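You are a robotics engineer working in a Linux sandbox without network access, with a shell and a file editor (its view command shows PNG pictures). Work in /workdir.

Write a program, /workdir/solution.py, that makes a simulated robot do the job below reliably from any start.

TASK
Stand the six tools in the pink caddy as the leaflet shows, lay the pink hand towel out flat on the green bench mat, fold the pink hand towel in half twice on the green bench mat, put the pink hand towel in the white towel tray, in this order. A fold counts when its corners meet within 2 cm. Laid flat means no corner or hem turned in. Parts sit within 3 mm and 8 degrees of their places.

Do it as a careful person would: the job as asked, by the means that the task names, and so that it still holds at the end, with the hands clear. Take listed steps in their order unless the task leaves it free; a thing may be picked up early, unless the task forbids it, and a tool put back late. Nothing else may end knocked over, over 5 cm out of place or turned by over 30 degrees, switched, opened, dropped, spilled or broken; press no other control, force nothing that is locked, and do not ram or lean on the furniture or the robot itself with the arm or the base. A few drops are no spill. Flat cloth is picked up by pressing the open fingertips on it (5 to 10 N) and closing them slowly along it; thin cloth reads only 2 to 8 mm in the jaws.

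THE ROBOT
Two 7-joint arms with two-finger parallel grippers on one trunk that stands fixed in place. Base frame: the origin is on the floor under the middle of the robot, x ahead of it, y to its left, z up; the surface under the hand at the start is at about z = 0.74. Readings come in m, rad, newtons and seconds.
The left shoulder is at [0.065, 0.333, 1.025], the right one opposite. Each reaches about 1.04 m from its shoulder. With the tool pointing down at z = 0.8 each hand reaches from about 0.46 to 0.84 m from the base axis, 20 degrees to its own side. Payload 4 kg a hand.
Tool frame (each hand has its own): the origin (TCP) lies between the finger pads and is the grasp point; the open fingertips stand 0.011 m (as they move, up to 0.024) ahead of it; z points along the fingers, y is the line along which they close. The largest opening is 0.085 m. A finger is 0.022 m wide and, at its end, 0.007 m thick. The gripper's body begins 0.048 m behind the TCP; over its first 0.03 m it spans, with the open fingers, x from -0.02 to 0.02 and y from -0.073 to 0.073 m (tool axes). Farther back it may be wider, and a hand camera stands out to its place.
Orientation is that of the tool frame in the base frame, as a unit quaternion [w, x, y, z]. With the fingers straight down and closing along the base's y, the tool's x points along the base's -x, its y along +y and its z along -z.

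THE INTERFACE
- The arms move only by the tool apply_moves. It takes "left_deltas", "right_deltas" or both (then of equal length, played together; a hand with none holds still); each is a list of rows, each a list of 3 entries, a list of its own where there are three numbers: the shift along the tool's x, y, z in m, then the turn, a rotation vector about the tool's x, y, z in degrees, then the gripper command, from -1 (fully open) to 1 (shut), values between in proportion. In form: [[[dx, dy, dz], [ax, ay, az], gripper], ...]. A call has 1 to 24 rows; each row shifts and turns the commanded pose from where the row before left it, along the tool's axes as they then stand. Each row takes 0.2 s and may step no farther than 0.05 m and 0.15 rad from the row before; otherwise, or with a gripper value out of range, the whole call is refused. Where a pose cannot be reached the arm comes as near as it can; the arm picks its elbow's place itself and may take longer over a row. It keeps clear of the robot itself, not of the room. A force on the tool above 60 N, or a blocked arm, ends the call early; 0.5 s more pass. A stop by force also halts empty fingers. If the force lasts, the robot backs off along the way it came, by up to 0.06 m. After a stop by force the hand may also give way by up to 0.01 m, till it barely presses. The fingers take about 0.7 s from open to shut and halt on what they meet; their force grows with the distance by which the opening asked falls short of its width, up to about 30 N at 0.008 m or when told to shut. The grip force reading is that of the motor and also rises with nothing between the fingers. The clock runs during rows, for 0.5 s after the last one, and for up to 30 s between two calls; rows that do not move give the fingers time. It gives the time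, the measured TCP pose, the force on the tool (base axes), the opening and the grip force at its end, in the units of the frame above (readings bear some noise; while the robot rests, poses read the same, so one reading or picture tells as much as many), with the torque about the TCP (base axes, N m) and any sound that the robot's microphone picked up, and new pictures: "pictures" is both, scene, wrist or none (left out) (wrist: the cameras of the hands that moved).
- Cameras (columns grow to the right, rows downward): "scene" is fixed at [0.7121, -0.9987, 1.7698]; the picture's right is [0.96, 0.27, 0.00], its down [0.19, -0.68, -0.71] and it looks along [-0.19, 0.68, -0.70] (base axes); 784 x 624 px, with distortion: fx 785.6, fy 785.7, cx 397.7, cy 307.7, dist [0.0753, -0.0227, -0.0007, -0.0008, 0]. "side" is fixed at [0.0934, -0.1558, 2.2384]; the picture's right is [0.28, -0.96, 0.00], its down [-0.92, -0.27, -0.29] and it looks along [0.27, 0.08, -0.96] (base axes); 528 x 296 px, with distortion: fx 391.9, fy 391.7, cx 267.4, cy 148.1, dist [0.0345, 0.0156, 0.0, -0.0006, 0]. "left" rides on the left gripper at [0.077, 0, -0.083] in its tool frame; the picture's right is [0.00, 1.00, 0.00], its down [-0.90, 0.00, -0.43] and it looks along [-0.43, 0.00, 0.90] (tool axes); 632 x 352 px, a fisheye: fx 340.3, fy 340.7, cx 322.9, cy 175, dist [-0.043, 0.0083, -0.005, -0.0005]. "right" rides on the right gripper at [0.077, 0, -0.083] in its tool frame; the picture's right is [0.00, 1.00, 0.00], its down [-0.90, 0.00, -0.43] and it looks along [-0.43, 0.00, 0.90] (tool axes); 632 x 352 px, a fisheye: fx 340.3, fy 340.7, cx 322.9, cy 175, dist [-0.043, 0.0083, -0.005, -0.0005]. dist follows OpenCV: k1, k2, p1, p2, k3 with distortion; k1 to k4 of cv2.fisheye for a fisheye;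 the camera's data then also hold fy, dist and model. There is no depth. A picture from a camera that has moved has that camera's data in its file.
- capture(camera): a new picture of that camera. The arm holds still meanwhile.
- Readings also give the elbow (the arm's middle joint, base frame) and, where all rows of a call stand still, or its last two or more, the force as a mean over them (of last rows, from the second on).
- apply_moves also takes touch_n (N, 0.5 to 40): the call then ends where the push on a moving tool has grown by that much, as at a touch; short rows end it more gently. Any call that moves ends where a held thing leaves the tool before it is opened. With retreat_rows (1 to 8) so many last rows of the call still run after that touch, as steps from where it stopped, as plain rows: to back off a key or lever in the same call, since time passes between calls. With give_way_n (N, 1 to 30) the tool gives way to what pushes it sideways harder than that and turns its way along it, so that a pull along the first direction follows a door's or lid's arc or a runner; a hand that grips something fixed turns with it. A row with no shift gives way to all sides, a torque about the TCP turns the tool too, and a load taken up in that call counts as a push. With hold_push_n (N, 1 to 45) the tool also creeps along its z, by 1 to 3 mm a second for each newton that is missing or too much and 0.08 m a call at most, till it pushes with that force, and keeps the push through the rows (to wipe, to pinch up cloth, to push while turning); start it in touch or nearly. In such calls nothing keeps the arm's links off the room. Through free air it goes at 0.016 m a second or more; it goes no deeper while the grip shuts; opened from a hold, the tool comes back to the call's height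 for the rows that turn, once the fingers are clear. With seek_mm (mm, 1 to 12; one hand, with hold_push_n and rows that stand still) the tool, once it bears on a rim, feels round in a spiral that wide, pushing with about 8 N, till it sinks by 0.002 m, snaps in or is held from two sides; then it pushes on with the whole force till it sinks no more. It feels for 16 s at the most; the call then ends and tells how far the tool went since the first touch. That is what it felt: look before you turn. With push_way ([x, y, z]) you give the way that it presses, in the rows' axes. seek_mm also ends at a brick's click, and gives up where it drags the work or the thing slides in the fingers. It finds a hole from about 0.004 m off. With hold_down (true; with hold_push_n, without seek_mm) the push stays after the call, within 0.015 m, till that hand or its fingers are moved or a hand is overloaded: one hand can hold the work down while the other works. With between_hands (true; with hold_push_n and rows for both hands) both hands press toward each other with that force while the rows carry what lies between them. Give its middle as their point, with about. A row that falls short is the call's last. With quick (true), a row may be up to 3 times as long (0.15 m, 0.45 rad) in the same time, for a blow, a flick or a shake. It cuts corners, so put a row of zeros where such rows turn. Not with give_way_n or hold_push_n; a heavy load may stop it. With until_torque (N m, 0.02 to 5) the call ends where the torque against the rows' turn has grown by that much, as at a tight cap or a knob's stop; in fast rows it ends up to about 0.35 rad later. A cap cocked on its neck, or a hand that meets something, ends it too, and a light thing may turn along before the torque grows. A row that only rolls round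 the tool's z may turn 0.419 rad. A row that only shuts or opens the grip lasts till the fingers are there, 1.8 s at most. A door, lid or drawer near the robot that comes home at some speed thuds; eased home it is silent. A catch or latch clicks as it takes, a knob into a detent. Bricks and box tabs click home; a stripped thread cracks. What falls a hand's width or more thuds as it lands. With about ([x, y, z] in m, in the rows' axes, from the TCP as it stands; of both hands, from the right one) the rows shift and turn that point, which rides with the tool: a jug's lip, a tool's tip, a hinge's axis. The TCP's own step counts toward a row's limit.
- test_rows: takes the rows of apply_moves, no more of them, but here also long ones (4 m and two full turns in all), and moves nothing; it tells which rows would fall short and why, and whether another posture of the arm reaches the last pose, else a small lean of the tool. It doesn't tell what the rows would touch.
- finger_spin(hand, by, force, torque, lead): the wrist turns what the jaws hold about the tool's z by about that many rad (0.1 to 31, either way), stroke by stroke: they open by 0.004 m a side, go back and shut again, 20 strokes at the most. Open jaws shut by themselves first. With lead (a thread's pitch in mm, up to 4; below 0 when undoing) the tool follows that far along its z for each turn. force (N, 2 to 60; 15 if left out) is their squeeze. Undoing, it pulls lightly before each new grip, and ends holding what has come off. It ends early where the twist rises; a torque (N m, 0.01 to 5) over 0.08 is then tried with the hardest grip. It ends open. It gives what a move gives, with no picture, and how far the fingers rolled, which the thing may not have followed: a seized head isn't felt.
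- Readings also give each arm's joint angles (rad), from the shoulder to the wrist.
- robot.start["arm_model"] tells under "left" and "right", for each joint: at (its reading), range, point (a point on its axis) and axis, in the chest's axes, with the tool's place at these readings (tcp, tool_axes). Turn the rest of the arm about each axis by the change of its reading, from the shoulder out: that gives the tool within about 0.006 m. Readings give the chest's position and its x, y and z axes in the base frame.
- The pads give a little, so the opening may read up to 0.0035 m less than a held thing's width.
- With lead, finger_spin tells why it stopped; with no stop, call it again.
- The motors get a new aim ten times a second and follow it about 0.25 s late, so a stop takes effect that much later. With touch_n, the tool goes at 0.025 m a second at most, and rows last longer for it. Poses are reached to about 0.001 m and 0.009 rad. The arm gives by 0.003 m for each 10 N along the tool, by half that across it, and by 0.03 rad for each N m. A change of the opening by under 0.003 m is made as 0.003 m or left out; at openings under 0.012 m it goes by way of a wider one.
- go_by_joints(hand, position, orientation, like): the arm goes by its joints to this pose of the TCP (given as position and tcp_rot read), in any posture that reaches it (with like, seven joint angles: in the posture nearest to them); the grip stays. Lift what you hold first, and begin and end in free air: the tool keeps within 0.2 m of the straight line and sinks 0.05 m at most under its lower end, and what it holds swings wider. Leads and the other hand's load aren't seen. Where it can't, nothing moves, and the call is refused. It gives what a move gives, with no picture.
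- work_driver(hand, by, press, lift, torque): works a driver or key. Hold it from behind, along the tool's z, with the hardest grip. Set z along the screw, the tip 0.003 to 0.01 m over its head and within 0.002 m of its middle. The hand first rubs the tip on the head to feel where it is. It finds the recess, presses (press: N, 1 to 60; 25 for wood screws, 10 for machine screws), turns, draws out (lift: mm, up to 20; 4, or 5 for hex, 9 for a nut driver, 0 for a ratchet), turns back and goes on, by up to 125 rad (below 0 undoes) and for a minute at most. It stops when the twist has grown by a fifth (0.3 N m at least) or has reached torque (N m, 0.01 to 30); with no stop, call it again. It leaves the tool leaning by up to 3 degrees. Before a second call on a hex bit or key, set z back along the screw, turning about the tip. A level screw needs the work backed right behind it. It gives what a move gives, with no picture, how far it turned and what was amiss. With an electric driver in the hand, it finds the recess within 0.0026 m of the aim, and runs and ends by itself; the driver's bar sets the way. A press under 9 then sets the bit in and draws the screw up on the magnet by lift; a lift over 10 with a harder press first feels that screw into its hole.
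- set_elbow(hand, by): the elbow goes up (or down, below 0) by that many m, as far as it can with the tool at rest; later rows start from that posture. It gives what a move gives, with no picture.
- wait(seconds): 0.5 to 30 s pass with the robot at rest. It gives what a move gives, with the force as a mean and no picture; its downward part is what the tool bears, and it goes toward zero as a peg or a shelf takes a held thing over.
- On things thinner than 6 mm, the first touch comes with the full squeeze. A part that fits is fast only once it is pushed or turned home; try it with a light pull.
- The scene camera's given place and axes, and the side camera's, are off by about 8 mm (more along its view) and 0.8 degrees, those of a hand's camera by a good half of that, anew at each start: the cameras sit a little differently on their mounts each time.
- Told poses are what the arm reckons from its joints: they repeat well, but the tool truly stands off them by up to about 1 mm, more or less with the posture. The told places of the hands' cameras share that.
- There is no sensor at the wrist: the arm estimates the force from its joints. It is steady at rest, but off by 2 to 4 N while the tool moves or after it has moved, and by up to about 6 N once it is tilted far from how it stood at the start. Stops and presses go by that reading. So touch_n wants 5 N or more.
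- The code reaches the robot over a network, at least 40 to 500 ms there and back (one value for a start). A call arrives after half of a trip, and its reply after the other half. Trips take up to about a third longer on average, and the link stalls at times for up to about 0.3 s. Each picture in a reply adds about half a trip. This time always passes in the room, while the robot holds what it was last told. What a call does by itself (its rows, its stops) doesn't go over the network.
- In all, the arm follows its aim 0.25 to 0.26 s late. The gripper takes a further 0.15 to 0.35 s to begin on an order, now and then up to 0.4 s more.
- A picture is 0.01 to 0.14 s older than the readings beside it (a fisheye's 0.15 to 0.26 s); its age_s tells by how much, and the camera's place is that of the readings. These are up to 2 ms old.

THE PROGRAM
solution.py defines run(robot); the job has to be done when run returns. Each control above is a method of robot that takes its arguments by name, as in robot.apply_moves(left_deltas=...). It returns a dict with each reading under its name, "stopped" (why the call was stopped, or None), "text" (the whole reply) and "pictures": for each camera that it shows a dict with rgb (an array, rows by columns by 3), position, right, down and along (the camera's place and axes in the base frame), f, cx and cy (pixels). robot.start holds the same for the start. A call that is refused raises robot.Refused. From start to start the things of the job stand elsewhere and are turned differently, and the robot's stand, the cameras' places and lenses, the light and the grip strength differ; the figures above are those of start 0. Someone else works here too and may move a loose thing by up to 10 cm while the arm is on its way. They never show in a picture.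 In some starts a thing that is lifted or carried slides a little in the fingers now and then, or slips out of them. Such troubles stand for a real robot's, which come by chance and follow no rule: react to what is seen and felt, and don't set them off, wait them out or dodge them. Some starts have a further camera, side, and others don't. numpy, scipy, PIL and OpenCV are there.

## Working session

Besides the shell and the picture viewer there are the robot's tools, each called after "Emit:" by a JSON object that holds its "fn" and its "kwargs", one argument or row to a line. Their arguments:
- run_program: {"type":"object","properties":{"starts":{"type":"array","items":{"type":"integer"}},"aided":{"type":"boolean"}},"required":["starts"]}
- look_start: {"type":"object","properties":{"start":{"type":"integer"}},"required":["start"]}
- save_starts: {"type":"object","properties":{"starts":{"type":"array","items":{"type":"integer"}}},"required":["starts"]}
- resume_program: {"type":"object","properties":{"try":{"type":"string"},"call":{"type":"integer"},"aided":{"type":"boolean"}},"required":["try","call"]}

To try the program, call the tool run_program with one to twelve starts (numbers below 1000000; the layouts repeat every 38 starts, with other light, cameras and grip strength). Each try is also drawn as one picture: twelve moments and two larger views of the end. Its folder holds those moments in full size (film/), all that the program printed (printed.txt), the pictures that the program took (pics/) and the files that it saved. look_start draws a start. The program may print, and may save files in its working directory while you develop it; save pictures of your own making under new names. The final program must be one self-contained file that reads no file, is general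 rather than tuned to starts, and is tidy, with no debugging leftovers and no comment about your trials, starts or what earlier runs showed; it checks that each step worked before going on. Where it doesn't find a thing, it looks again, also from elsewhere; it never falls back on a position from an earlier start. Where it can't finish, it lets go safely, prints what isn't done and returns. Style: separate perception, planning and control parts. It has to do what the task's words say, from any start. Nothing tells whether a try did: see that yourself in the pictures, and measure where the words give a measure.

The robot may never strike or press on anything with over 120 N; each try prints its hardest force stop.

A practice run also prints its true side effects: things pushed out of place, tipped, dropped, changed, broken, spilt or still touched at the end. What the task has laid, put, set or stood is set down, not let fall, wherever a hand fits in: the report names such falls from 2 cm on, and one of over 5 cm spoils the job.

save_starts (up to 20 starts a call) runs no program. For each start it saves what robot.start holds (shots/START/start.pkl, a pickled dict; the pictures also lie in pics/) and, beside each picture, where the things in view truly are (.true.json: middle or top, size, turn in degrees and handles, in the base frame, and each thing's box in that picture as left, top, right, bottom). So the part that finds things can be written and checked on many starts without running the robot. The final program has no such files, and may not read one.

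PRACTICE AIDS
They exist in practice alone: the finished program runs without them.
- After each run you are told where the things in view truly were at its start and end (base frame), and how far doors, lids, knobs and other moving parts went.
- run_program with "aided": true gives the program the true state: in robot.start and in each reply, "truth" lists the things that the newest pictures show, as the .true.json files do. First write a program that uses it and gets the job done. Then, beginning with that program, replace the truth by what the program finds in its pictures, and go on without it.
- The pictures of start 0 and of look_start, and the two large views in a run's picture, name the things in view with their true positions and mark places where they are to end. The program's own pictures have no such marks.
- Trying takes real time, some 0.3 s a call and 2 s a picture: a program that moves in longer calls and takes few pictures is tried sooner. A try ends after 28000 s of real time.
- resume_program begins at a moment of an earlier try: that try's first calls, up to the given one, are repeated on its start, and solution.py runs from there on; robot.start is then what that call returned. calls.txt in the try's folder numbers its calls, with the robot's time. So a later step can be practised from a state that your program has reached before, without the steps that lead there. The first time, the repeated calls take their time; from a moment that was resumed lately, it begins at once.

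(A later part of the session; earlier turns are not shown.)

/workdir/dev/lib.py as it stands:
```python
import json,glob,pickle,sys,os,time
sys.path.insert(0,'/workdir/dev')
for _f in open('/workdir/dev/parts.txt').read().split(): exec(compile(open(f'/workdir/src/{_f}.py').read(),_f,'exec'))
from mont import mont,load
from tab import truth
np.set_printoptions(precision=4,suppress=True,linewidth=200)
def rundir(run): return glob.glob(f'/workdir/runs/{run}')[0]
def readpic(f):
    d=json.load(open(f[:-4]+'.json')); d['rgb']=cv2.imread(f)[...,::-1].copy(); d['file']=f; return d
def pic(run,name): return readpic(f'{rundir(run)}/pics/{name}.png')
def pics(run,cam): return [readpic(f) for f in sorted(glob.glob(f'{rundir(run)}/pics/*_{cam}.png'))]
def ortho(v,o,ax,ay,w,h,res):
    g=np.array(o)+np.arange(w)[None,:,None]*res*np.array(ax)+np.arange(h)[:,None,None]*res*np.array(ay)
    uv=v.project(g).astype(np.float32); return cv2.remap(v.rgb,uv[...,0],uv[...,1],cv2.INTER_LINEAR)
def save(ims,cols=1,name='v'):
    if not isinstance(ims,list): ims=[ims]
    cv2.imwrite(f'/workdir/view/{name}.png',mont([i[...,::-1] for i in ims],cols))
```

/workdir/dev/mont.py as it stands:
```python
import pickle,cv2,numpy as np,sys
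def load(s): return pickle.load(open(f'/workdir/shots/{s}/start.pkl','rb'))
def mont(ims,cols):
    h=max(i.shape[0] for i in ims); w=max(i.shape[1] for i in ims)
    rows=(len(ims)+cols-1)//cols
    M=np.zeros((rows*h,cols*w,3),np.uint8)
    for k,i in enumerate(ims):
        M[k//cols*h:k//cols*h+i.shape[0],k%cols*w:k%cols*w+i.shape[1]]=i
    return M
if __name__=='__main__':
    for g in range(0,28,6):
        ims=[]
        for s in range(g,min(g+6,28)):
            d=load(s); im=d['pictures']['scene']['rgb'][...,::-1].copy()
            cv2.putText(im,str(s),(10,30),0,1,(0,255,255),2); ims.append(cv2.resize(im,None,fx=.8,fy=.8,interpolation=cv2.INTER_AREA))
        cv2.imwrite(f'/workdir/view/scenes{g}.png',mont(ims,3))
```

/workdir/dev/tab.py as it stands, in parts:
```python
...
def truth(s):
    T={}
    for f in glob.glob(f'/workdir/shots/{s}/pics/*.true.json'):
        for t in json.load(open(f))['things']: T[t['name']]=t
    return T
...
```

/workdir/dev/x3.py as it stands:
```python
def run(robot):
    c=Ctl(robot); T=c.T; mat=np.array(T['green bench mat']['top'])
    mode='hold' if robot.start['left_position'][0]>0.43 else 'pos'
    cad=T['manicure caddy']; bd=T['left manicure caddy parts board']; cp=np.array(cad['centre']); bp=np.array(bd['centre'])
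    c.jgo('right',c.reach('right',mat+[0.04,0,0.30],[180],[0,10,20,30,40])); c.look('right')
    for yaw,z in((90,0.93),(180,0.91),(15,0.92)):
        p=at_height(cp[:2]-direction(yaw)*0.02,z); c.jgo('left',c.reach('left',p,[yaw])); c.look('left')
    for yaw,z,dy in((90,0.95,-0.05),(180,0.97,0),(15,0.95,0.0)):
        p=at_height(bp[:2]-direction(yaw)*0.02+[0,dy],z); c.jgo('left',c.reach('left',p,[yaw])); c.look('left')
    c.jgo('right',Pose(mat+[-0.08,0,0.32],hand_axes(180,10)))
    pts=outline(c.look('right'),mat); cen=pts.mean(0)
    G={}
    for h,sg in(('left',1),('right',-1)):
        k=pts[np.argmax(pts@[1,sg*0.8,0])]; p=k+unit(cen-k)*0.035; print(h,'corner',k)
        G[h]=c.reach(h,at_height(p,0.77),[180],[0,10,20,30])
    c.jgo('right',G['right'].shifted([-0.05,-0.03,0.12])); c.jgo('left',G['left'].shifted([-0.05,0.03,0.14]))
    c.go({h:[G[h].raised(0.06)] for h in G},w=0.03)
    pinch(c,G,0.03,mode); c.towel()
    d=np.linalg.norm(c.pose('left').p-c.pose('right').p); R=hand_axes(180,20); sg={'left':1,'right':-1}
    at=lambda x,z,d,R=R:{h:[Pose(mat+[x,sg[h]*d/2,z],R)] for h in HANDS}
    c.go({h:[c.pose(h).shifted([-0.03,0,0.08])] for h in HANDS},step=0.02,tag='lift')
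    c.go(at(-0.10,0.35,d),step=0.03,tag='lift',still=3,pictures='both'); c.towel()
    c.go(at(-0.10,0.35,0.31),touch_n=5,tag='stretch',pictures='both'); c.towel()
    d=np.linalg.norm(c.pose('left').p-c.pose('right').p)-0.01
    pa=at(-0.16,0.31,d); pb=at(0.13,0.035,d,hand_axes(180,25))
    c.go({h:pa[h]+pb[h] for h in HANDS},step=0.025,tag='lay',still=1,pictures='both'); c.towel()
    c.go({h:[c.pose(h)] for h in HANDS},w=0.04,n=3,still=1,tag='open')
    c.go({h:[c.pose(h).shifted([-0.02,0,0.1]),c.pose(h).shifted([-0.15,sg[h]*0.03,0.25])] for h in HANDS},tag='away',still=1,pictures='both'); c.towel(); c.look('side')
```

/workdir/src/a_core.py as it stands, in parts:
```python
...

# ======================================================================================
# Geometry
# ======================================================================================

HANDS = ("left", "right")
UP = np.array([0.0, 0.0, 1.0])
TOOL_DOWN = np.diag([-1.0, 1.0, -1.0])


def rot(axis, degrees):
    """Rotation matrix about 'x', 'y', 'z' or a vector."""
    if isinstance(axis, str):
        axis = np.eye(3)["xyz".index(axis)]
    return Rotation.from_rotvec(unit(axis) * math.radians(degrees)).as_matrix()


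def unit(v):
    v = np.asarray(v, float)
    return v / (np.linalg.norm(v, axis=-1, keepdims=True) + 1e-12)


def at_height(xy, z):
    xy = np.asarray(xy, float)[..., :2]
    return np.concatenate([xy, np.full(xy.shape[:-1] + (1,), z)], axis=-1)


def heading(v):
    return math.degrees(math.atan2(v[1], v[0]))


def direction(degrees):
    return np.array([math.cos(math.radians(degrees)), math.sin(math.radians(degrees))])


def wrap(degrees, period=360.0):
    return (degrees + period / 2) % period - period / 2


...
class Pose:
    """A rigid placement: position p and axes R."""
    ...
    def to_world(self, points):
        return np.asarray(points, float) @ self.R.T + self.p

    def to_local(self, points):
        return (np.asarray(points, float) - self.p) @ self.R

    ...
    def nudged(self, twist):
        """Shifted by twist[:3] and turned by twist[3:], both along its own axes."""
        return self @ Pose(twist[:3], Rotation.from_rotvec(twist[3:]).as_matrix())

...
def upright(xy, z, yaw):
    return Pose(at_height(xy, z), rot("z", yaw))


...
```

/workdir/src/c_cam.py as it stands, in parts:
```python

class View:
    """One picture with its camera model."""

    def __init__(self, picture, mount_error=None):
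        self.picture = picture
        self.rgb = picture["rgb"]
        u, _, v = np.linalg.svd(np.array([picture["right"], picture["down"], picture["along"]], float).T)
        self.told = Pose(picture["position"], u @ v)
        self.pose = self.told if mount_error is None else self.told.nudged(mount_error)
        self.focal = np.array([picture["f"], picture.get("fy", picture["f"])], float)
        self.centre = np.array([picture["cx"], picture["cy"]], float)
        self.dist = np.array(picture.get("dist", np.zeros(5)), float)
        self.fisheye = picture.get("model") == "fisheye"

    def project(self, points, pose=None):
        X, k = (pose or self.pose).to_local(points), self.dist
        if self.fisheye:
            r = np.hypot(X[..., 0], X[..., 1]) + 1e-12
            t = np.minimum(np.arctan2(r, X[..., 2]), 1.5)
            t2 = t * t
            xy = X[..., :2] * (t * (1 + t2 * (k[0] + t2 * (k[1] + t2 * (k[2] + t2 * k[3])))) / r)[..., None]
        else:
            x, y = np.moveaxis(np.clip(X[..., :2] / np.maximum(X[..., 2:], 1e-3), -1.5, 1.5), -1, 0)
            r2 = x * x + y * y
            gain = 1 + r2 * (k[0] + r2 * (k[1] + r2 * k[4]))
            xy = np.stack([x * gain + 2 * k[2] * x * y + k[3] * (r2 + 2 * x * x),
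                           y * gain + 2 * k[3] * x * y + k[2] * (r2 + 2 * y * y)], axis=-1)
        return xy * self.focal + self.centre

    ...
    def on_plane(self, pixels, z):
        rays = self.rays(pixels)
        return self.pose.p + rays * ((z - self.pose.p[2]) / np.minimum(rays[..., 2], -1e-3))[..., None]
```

View /workdir/view/v.png

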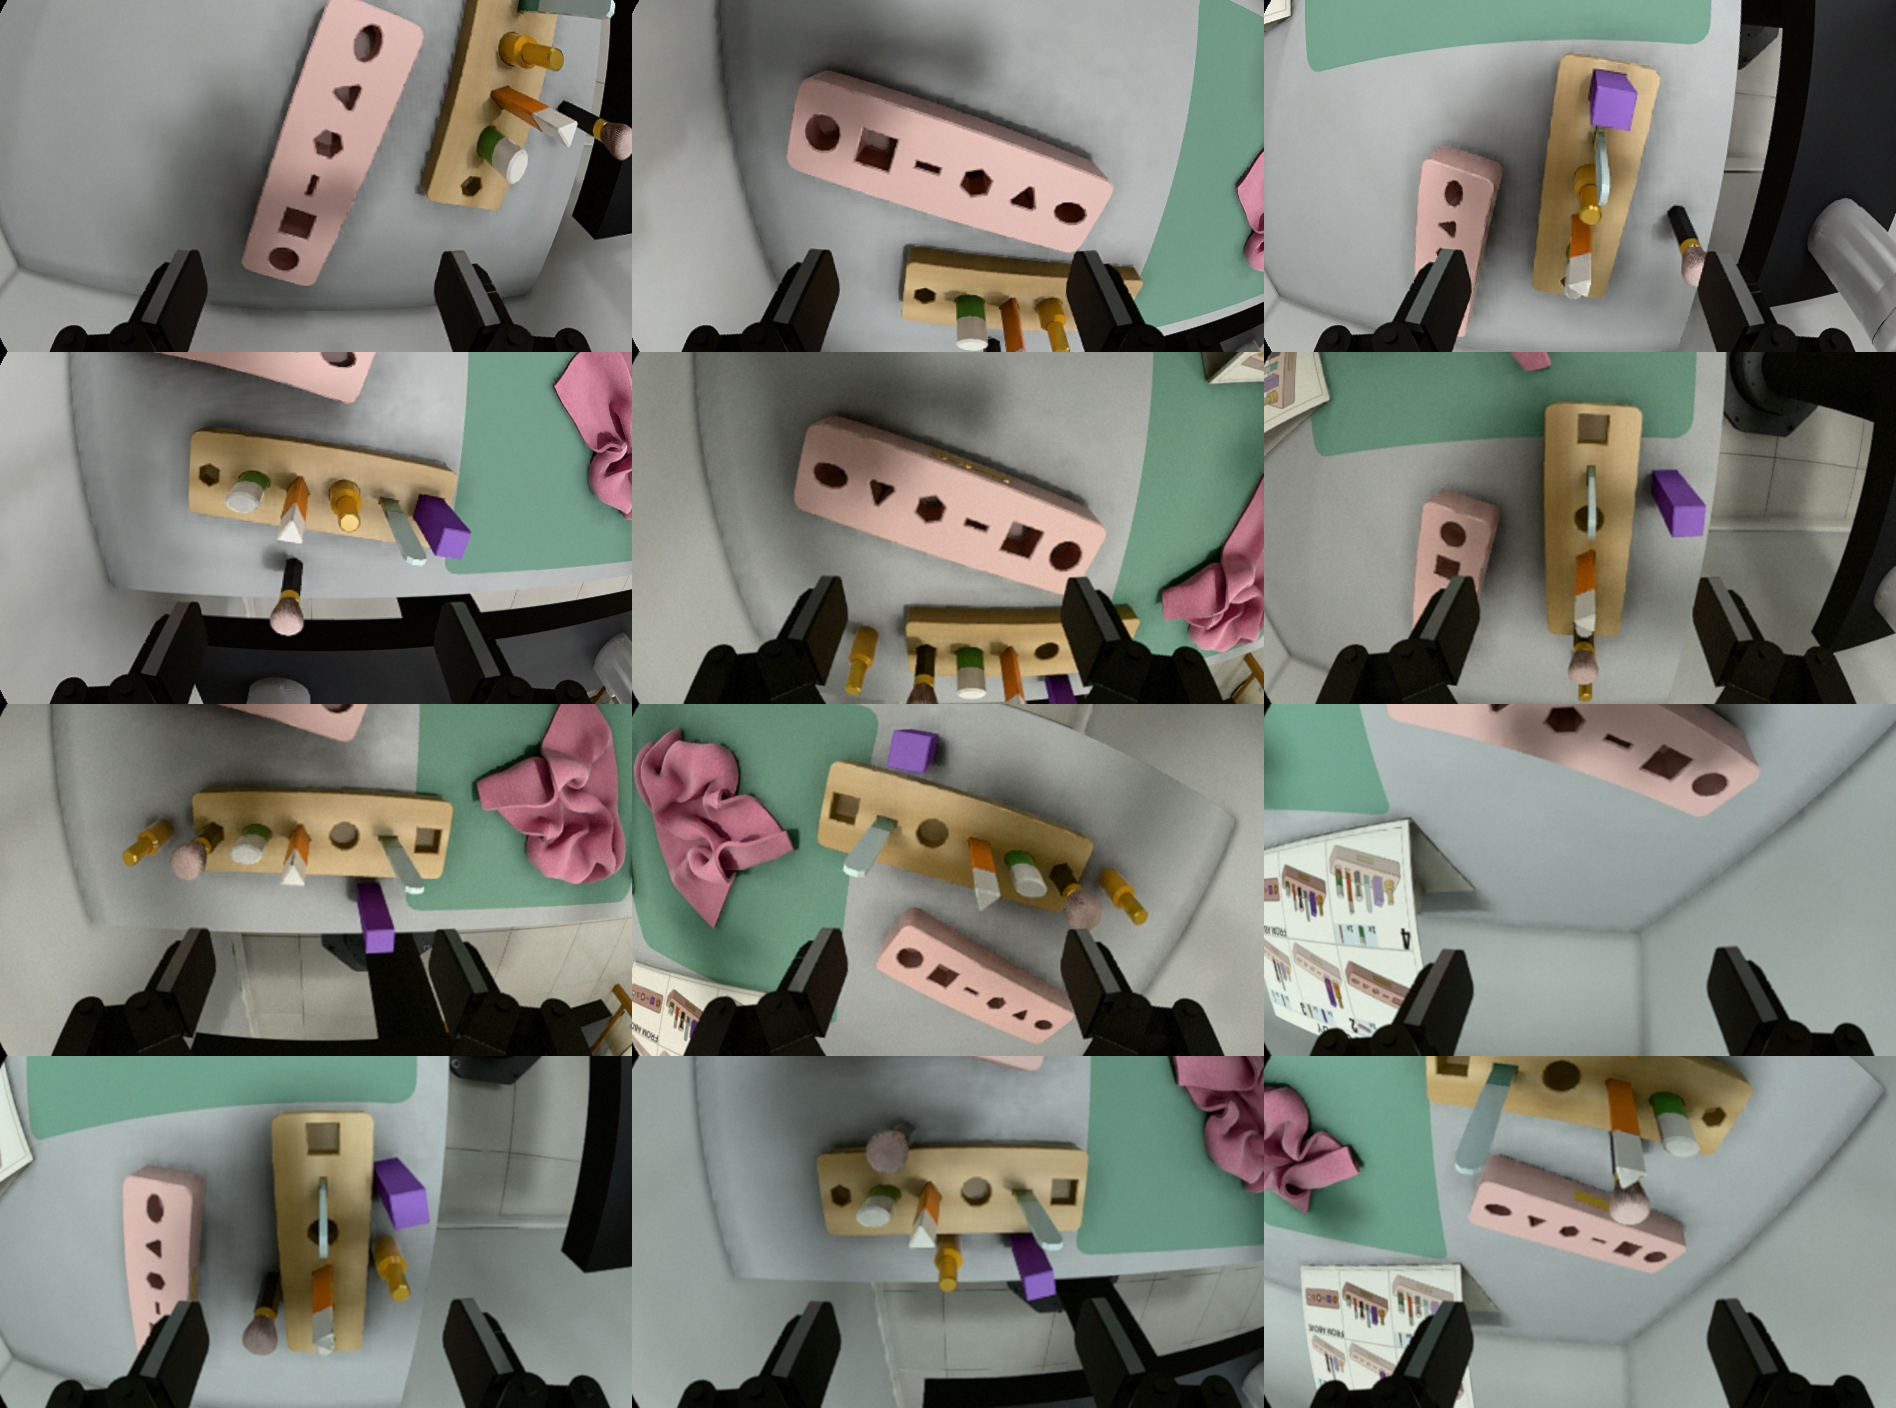

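```bash
cd /workdir; python3 - <<'E'
exec(open('dev/lib.py').read())
T=truth(1); c=T['manicure caddy']; P=upright(c['centre'],0.78,c['yaw'])
ims=[]
for n in('003_left','002_left'):
    v=View(pic('003_start1',n)); im=ortho(v,P.to_world([-0.135,0.045,0]),P.R[:,0],-P.R[:,1],1800,600,0.00015)
    for x in range(-130,131,10):
        u=int((x+135)/0.15); cv2.line(im,(u,0),(u,15),(255,255,0),1); cv2.putText(im,str(x),(u-10,30),0,.4,(255,255,0))
    for y in range(-40,41,10):
        u=int((45-y)/0.15); cv2.line(im,(0,u),(15,u),(255,255,0),1); cv2.putText(im,str(y),(18,u+4),0,.4,(255,255,0))
    ims.append(im)
save(ims)
E
```

```text
(no output)
```

View /workdir/view/v.png

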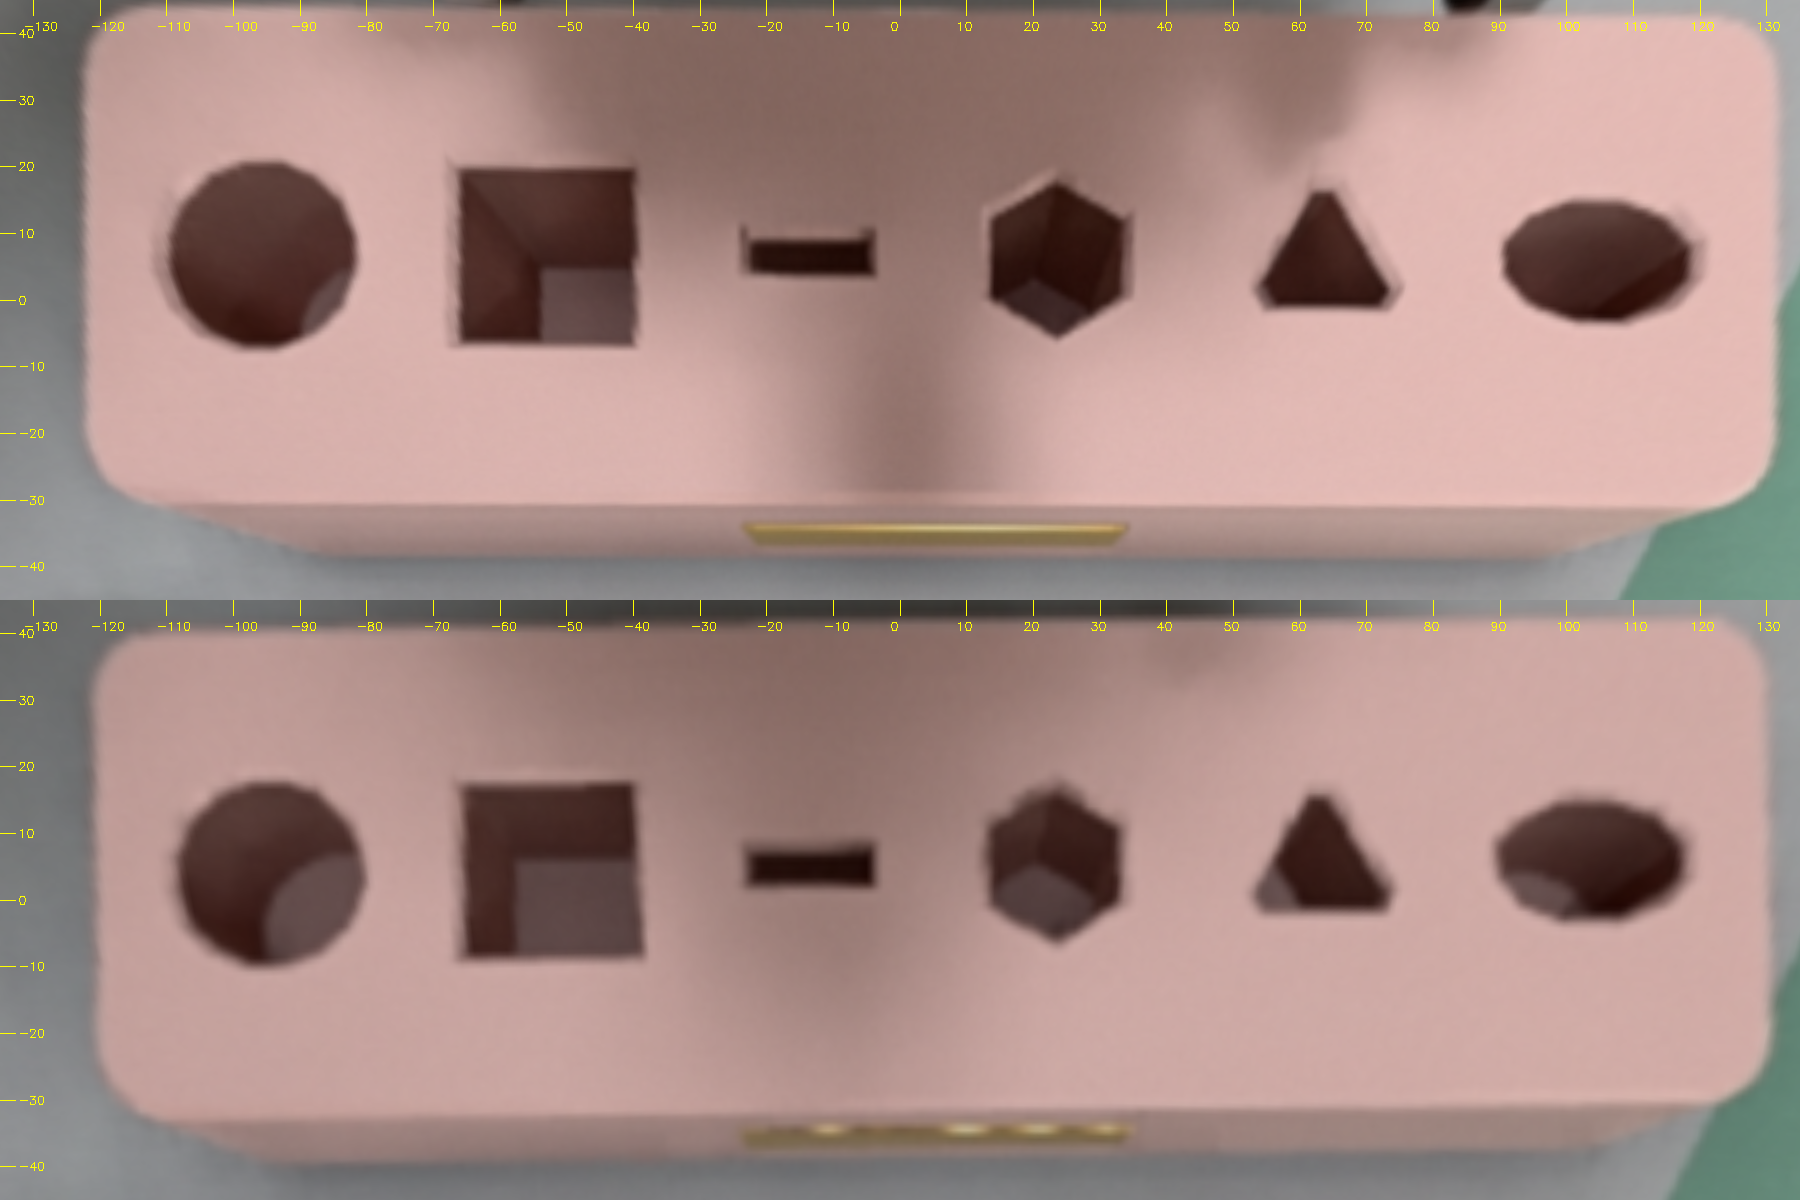

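```bash
cd /workdir; cat > src/b_model.py <<'E'

# ======================================================================================
# Models: the sizes and colours of the robot and of the things
# ======================================================================================

UPPER_ARM, FOREARM, TCP_TO_WRIST = 0.4208, 0.3144, 0.3095
FULL_OPENING = 0.085
BENCH_Z = 0.74

# Hue (degrees), saturation and lightness ranges, in logarithms of colour ratios against grey.
COLOURS = {
    "mat": ((185, 222), (0.17, 0.75), (-1.6, 0.4)),
    "towel": ((9, 38), (0.27, 1.8), (-2.6, 0.6)),
    "caddy": ((-22, 7), (0.12, 0.45), (-0.9, 0.7)),
    "wood": ((-74, -48), (0.15, 0.62), (-1.0, 0.6)),
    "amber": ((-85, -58), (0.62, 4.0), (-1.6, 0.6)),
    "purple": ((44, 76), (0.3, 3.5), (-2.6, 0.6)),
    "teal": ((165, 222), (0.17, 2.0), (-2.0, 0.4)),
    "glass": ((150, 225), (0.05, 0.2), (-0.8, 0.7)),
    "black": ((-180, 180), (-1.0, 0.9), (-5.0, -1.05)),
    "bristle": ((-40, 12), (0.06, 0.6), (-1.2, 0.6)),
    "orange": ((-66, -42), (0.62, 4.0), (-1.6, 0.6)),
    "green": ((222, 262), (0.4, 3.5), (-2.4, 0.3)),
    "white": ((-180, 180), (-1.0, 0.12), (-0.6, 0.9)),
}


def ellipse(a, b, count=20):
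    t = np.arange(count) * 2 * math.pi / count
    return np.c_[a * np.cos(t), b * np.sin(t)]


def rounded_box(length, width, radius, count=4):
    corners = []
    for k, signs in enumerate([(1, 1), (-1, 1), (-1, -1), (1, -1)]):
        centre = np.array(signs) * [length / 2 - radius, width / 2 - radius]
        corners += [centre + radius * direction(90 * k + t) for t in np.linspace(0, 90, count)]
    return np.array(corners)


def box(length, width):
    return np.array([(1, 1), (-1, 1), (-1, -1), (1, -1)]) * [length / 2, width / 2]


def hexagon(across_flats):
    return np.array([across_flats / math.sqrt(3) * direction(30 + 60 * k) for k in range(6)])


def triangle(to_side, to_tip):
    """An even triangle with cut tips; one tip points along +y."""
    half = (2 * to_side - to_tip) / math.sqrt(3)
    return np.array([to_tip * direction(t) + side * half * direction(t + 90)
                     for t in (90, 210, 330) for side in (-1, 1)])


class Solid:
    """A convex piece of one colour: a section raised from z0 to z1, scaled by taper at the top."""

    def __init__(self, colour, section, z0, z1, taper=1.0):
        self.colour, self.section, self.z0, self.z1 = colour, section, z0, z1
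        low, high = at_height(section, z0), at_height(section * taper, z1)
        n = len(section)
        side = unit(np.cross(np.roll(low, -1, axis=0) - low, high - low))
        self.normals = np.vstack([side, -UP, UP])
        self.offsets = np.r_[(side * low).sum(axis=1), -z0, z1]
        self.centre = np.r_[low, high].mean(axis=0)
        self.corners = np.r_[low, high]
        index = np.arange(n)
        self.starts = np.r_[low, high, low]
        self.ends = np.r_[np.roll(low, -1, axis=0), np.roll(high, -1, axis=0), high]
        self.faces = np.c_[np.r_[index, index, index], np.r_[[n] * n, [n + 1] * n, np.roll(index, 1)]]

    def outline(self, eye, spacing):
        """Points and directions along the edges that bound the piece as seen from the eye."""
        facing = self.normals @ eye > self.offsets
        edges = facing[self.faces[:, 0]] != facing[self.faces[:, 1]]
        return points_along(self.starts[edges], self.ends[edges], spacing)

    def hides(self, eye, points, swell=0.0):
        """Which of the points have the piece between them and the eye."""
        start = self.normals @ eye - self.offsets - swell
        rate = (points - eye) @ self.normals.T
        with np.errstate(divide="ignore", invalid="ignore"):
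            t = -start / rate
        enter = np.where(rate < 0, t, -np.inf).max(axis=-1)
        leave = np.where(rate >= 0, t, np.inf).min(axis=-1)
        return (enter < leave) & (enter < 1) & (leave > 0)


def points_along(starts, ends, spacing):
    counts = np.maximum(1, np.round(np.linalg.norm(ends - starts, axis=1) / spacing)).astype(int)
    edge = np.repeat(np.arange(len(counts)), counts)
    share = (np.arange(len(edge)) - np.repeat(np.cumsum(counts) - counts, counts) + 0.5) / counts[edge]
    return starts[edge] + share[:, None] * (ends - starts)[edge], unit(ends - starts)[edge]


@dataclass(eq=False)
class Shape:
    """A thing in its own frame: the origin under its middle, z up."""
    name: str
    solids: list
    holes: list = field(default_factory=list)
    spacing: float = 0.002

    @property
    def height(self):
        return max(solid.z1 for solid in self.solids)

E
cat > src/c_fit.py <<'E'

def ramp(value, low, high, soft):
    return np.clip((value - low) / soft + 0.5, 0, 1) * np.clip((high - value) / soft + 0.5, 0, 1)


def colour_match(tones, colour):
    """How well (0 to 1) the tones, as View.tones gives them, fit a named colour."""
    hues, saturations, lightnesses = COLOURS[colour]
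    red, blue, light = np.moveaxis(tones, -1, 0)
    saturation = np.hypot(red, blue)
    match = ramp(light, *lightnesses, 0.2)
    match = match * ramp(np.log(saturation + 0.02), *np.log(np.maximum(np.add(saturations, 0.02), 1e-3)), 0.25)
    if hues[1] - hues[0] < 360:
        off = wrap(np.degrees(np.arctan2(blue, red)) - sum(hues) / 2)
        match = match * ramp(off, (hues[0] - hues[1]) / 2, (hues[1] - hues[0]) / 2, 5.0)
    return match.astype(np.float32)


def sample(image, pixels, outside=0.0):
    """Bilinear lookup at any array of pixel positions."""
    flat = np.asarray(pixels, np.float32).reshape(-1, 2)
    rows = -(-len(flat) // 1024)
    grid = np.resize(flat, (max(rows, 1), 1024, 2))
    values = cv2.remap(image, grid, None, cv2.INTER_LINEAR, borderValue=(outside,) * 4)
    return values.reshape((-1,) + image.shape[2:])[:len(flat)].reshape(np.shape(pixels)[:-1] + image.shape[2:])


@dataclass
class Sighting:
    """One thing in one view: where it is thought to be, and what may stand before it."""
    view: "View"
    shape: Shape
    pose: Pose
    others: list = field(default_factory=list)
    camera: Pose = None


def expected_edges(sighting):
    """The visible edges of a thing: points, directions, colours, and a point on each one's inner side."""
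    shape, camera = sighting.shape, sighting.camera or sighting.view.pose
    eye = sighting.pose.to_local(camera.p)
    groups = []
    for solid in shape.solids:
        points, along = solid.outline(eye, shape.spacing)
        shown = np.ones(len(points), bool)
        for other in shape.solids:
            if other is not solid:
                shown &= ~other.hides(eye, points, -0.0004)
        groups.append((points[shown], along[shown], solid.colour, solid.centre, False))
    for rim in shape.holes:
        points, along = points_along(rim, np.roll(rim, -1, axis=0), 0.002)
        groups.append((points, along, shape.solids[0].colour, rim.mean(axis=0), True))
    edges = []
    for points, along, colour, middle, is_hole in groups:
        shown = np.ones(len(points), bool)
        for other_shape, other_pose in sighting.others:
            local = other_pose.to_local(sighting.pose.to_world(points))
            for solid in other_shape.solids:
                shown &= ~solid.hides(other_pose.to_local(camera.p), local, 0.001 if is_hole else -0.0005)
        if shown.any():
            edges.append((points[shown], along[shown], colour, middle, is_hole))
    return edges


def measure_edges(sighting, reach):
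    """Seeks each expected edge point across its edge, up to reach pixels away.

    Gives the points in the thing's frame, their normals in the picture, how far along these
    each was found, and how clearly (0 to 1).
    """
    view, pose = sighting.view, sighting.pose
    steps = np.arange(-reach - 2.5, reach + 2.51, 0.5)
    found = [(np.zeros((0, 3)), np.zeros((0, 2)), np.zeros(0), np.zeros(0))]
    for points, along, colour, middle, is_hole in expected_edges(sighting):
        pixels = view.project(pose.to_world(points), sighting.camera)
        tangent = unit(view.project(pose.to_world(points + 1e-4 * along), sighting.camera) - pixels)
        normal = tangent[:, ::-1] * [1, -1]
        inward = view.project(pose.to_world(points + 0.01 * (middle - points)), sighting.camera) - pixels
        normal *= np.where(((normal * inward).sum(axis=1) > 0) == is_hole, 1, -1)[:, None]
        keep = np.min([sample(view.usable, pixels + t * normal) for t in (-3, 3)], axis=0) > 0.99
        if not keep.any():
            continue
        points, pixels, tangent, normal = points[keep], pixels[keep], tangent[keep], normal[keep]
        line = pixels[:, None] + steps[:, None] * normal[:, None]
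        profile = np.mean([sample(view.image, line + t * tangent[:, None]) for t in (-1, 0, 1)], axis=0)
        change = profile[:, 6:-4] - profile[:, 4:-6]
        level = profile[:, :-10].mean(axis=-1) + profile[:, 10:].mean(axis=-1) + 30
        match = colour_match(view.tones(profile), colour)
        if is_hole:
            slope, gate = np.maximum(-change.mean(axis=-1), 0), match[:, :-10]
        else:
            slope, gate = np.linalg.norm(change, axis=-1), match[:, :-10] * (1 - match[:, 10:])
        peak = slope >= ndimage.maximum_filter1d(slope, 3, axis=1, mode="constant", cval=np.inf)
        clarity = np.minimum(slope / level / 0.02, 4.0) * gate * peak
        best = np.argmax(clarity * np.exp(-0.5 * (steps[5:-5] / reach) ** 2), axis=1).clip(1, slope.shape[1] - 2)
        rows = np.arange(len(best))
        before, top, after = (slope[rows, best + k] for k in (-1, 0, 1))
        offset = steps[5:-5][best] + 0.25 * np.clip((after - before) / (2 * top - before - after + 1e-6), -1, 1)
        found.append((points, normal, (pixels * normal).sum(axis=1) + offset, np.minimum(clarity[rows, best], 1.0)))
    return [np.concatenate(column) for column in zip(*found)]


@dataclass
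class Fit:
    values: np.ndarray
    spread: np.ndarray
    share: float
    count: int


def fit_edges(sightings_for, leeway, reaches=(8, 5, 3, 2)):
    """Finds the unknowns (zero give or take leeway) that lay the expected edges on the seen ones."""
    leeway = np.array(leeway, float)
    x = np.zeros(len(leeway))
    for reach in reaches:
        measured = [measure_edges(sighting, reach) for sighting in sightings_for(x * leeway)]
        clarity = np.concatenate([m[3] for m in measured])

        def misfit(x):
            return np.concatenate([(s.view.project(s.pose.to_world(points), s.camera) * normal).sum(axis=1) - place
                                   for s, (points, normal, place, _) in zip(sightings_for(x * leeway), measured)])

        error = misfit(x)
        J = np.array([(misfit(x + 1e-3 * e) - error) / 1e-3 for e in np.eye(len(x))]).T
        step = np.zeros(len(x))
        for scale in np.geomspace(reach, max(0.5, reach / 5), 6):
            weight = clarity / (1 + ((error + J @ step) / scale) ** 2) ** 2
            normal_matrix = J.T @ (J * weight[:, None]) + np.eye(len(x))
            step = -np.linalg.solve(normal_matrix, J.T @ (weight * error) + x)
        x = x + step
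    good = (np.abs(error + J @ step) < 1.2) & (clarity > 0.3)
    spread = np.sqrt(np.diag(np.linalg.inv(normal_matrix))) * leeway
    return Fit(x * leeway, spread, float(good.mean()) if len(good) else 0.0, int(good.sum()))


def slid(pose, values):
    """The pose after a shift (x, y) and a turn in the bench's plane."""
    return Pose(pose.p + [values[0], values[1], 0], rot("z", math.degrees(values[2])) @ pose.R)

E
python3 - <<'E'
s=open('/workdir/src/c_cam.py').read()
s=s.replace('''
class View:
    """One picture with its camera model."""

    def __init__(self, picture, mount_error=None):
        self.picture = picture
        self.rgb = picture["rgb"]
''','''
# ======================================================================================
# Perception
# ======================================================================================


def grey_of(rgb, cast=None):
    """The logarithm of the colour that grey things have in a picture."""
    pixels = np.log(cv2.blur(rgb, (5, 5))[::4, ::4].reshape(-1, 3) + 6.0)
    pixels = pixels[pixels.mean(axis=1) > 4.2]
    grey = np.zeros(3) if cast is None else cast
    for width in (0.25, 0.1, 0.05) if cast is None else (0.06,):
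        plain = pixels[np.ptp(pixels - grey, axis=1) < width]
        if len(plain) < 300:
            return grey - grey.mean() + 5.1
        grey = np.median(plain - plain.mean(axis=1, keepdims=True), axis=0) if cast is None else cast
    return grey - grey.mean() + np.median(plain.mean(axis=1))


class View:
    """One picture with its camera model."""

    def __init__(self, picture, mount_error=None, cast=None):
        self.rgb = np.ascontiguousarray(picture["rgb"], np.uint8)
        self.image = cv2.GaussianBlur(self.rgb.astype(np.float32), (0, 0), 0.7)
        self.grey = grey_of(self.rgb, cast)
        self.usable = np.ones(self.rgb.shape[:2], np.float32)
        self.matches = {}
''')
s=s.replace('''    def project(self''','''    def tones(self, colours):
        """Redness, blueness and lightness against grey."""
        logs = np.log(colours + 6.0) - self.grey
        return np.stack([logs[..., 0] - logs[..., 1], logs[..., 2] - logs[..., 1], logs.mean(axis=-1)], axis=-1)

    def match(self, colour):
        if colour not in self.matches:
            self.matches[colour] = colour_match(self.tones(self.image), colour) * self.usable
        return self.matches[colour]

    def project(self''')
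open('/workdir/src/c_cam.py','w').write(s)
E
echo "a_core b_model c_cam c_fit d_kin" > dev/parts.txt
cat > dev/fitcad.py <<'E'
exec(open('/workdir/dev/lib.py').read())
def caddy(g):
    xs=np.array([-.095,-.055,-.0175,.0175,.055,.095])+g[:6]; z=0.039+g[6]; c=g[7:]
    secs=[ellipse(.0136+c[0],.0136+c[0]),box(.0252+c[1],.0252+c[1]),box(.0172+c[2],.0052+c[3]),hexagon(.0192+c[4]),triangle(.0065+c[5],.0105+c[6])+[0,c[9]],ellipse(.0136+c[7],.0086+c[8])]
    return Shape('caddy',[Solid('caddy',rounded_box(.24,.07,.011),0,0.04)],[at_height(s+[x,0],z) for s,x in zip(secs,xs)],0.005)
def overlay(s,sc=2,im=None):
    if im is None: im=cv2.resize(s.view.rgb,None,fx=sc,fy=sc,interpolation=cv2.INTER_CUBIC)
    for pts,al,col,mid,h in expected_edges(s):
        for u in s.view.project(s.pose.to_world(pts),s.camera): cv2.circle(im,(int((u[0]+.5)*sc),int((u[1]+.5)*sc)),0,(0,255,255),-1)
    return im
if __name__=='__main__':
  out={}
  for s in (0,1,5,7):
    T=truth(s); c=T['manicure caddy']; P=upright(c['centre'],0.74,c['yaw'])
    PP=pics(f'005_start{s}','left')[:7]
    if s==1: PP+=[pic('003_start1','007_left')]
    V=[View(p) for p in PP]; sh=caddy(np.zeros(17))
    f=fit_edges(lambda x:[Sighting(v,sh,slid(P,x[6:]),camera=v.told.nudged(x[:6])) for v in V],[.005]*3+[.01]*3+[.003,.003,.02],(14,10,7,5,3,2,2))
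    print(s,f.values*1000,f.spread*1000,f.share,f.count)
    out[s]=f.values; P2=slid(P,f.values[6:])
    R=[]
    for v in V:
        v.pose=v.told.nudged(f.values[:6]); g=fit_edges(lambda x:[Sighting(v,sh,slid(P2,x))],[.003,.003,.02],(3,2,2)); print('    view',g.values*1000,round(g.share,2),g.count)
        pts,n,pl,cl=measure_edges(Sighting(v,sh,P2),2)
        ok=(cl>0.5)&(np.abs(pts[:,1])<0.02)&(np.abs(pts[:,0])<0.112)
        u=v.project(P2.to_world(pts[ok])); u=u+n[ok]*(pl[ok]-(u*n[ok]).sum(1))[:,None]
        if g.count>150 and v.pose.p[2]<1.03 and ok.any(): R.append(P2.to_local(v.on_plane(u,0.779)))
    out[s,'pts']=np.vstack(R)
  pickle.dump(out,open('/workdir/dev/cal005.pkl','wb'))
  im=np.zeros((500,2400,3),np.uint8)
  for k,s in enumerate((0,1,5,7)):
    for p in out[s,'pts']: cv2.circle(im,(int(1200+p[0]*1e4),int(250-p[1]*1e4)),1,[(255,80,80),(80,255,80),(80,160,255),(255,255,0)][k],-1)
  for h in sh.holes: cv2.polylines(im,[np.c_[1200+h[:,0]*1e4,250-h[:,1]*1e4].astype(np.int32)],True,(255,255,255))
  save([im[70:430,:1200],im[70:430,1200:]])
E
python3 dev/fitcad.py
```

```text
0 [ 0.5779 -4.5365  2.9387  3.4252  2.6839 -2.9957  0.1047  1.1865 -6.8839] [0.2436 0.2175 0.1643 0.7526 0.8407 0.7893 0.0557 0.0634 0.9133] 0.8341872380065207 1791
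    view [-0.3742  0.0484 -2.3385] 0.95 332
    view [0.1385 0.2502 1.025 ] 0.93 306
    view [-0.2154 -0.3553  0.1155] 0.95 332
    view [-0.1525 -0.1114 -1.4682] 0.94 329
    view [ 0.7255  0.6318 -2.3902] 0.44 154
    view [ 0.5069 -0.0861  1.5303] 0.95 58
    view [ 0.6203  0.3515 -0.2597] 0.89 313
1 [  3.8212  -4.711    8.226    3.6675   0.4549 -11.6355  -0.094   -0.4507   6.9131] [0.2085 0.1708 0.141  0.5808 0.6956 0.6341 0.0532 0.0596 0.9459] 0.8721071863580999 2148
    view [-0.0782  0.2793  0.6621] 0.92 324
    view [-0.0153  0.0048  0.2314] 0.91 310
    view [-0.0761 -0.0069  0.5828] 0.96 337
    view [-0.1827 -0.0117  0.2096] 0.86 302
    view [0.233  0.0774 0.315 ] 0.74 258
    view [ 0.1633  1.2426 -3.7671] 0.87 13
    view [ 0.761  -0.198  -2.9912] 0.88 309
    view [ 0.3029  0.016  -0.6663] 0.9 315
5 [ 0.5081  2.4826 -8.5993 -4.5918  0.1352 -3.0593  0.1521 -0.0086 -4.5338] [0.2756 0.2094 0.1606 0.6678 0.9195 0.8435 0.0604 0.0644 0.9598] 0.7951977401129944 1689
    view [-0.2471 -0.0415  2.0264] 0.85 298
    view [0.1915 0.0912 5.4103] 0.96 314
    view [-0.2979 -0.2152 -6.9026] 0.87 304
    view [-0.279  -0.1263 -3.734 ] 0.92 324
    view [-0.1152  0.4194  4.6161] 0.4 142
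    view [0.2751 0.3792 0.0775] 1.0 41
    view [ 0.5202  0.1608 -2.2828] 0.95 335
7 [-0.4106 -0.593   5.5528  6.0562 -0.1414  3.8111  0.3948  2.572  13.0827] [0.2057 0.2067 0.1604 0.6652 0.6944 0.7501 0.0685 0.0639 0.9817] 0.8127208480565371 1610
    view [0.2656 0.2563 2.7467] 0.86 302
    view [ 0.2114  0.0072 -1.7071] 0.92 299
    view [-0.1859 -0.172  -1.653 ] 0.88 308
    view [-0.5882  0.0241 -2.991 ] 0.86 197
    view [0.3887 0.5682 2.9177] 0.59 208
    view [ 0.7508 -0.3511 -0.846 ] 0.95 19
    view [-0.0253  0.2523  3.3505] 0.94 330
```

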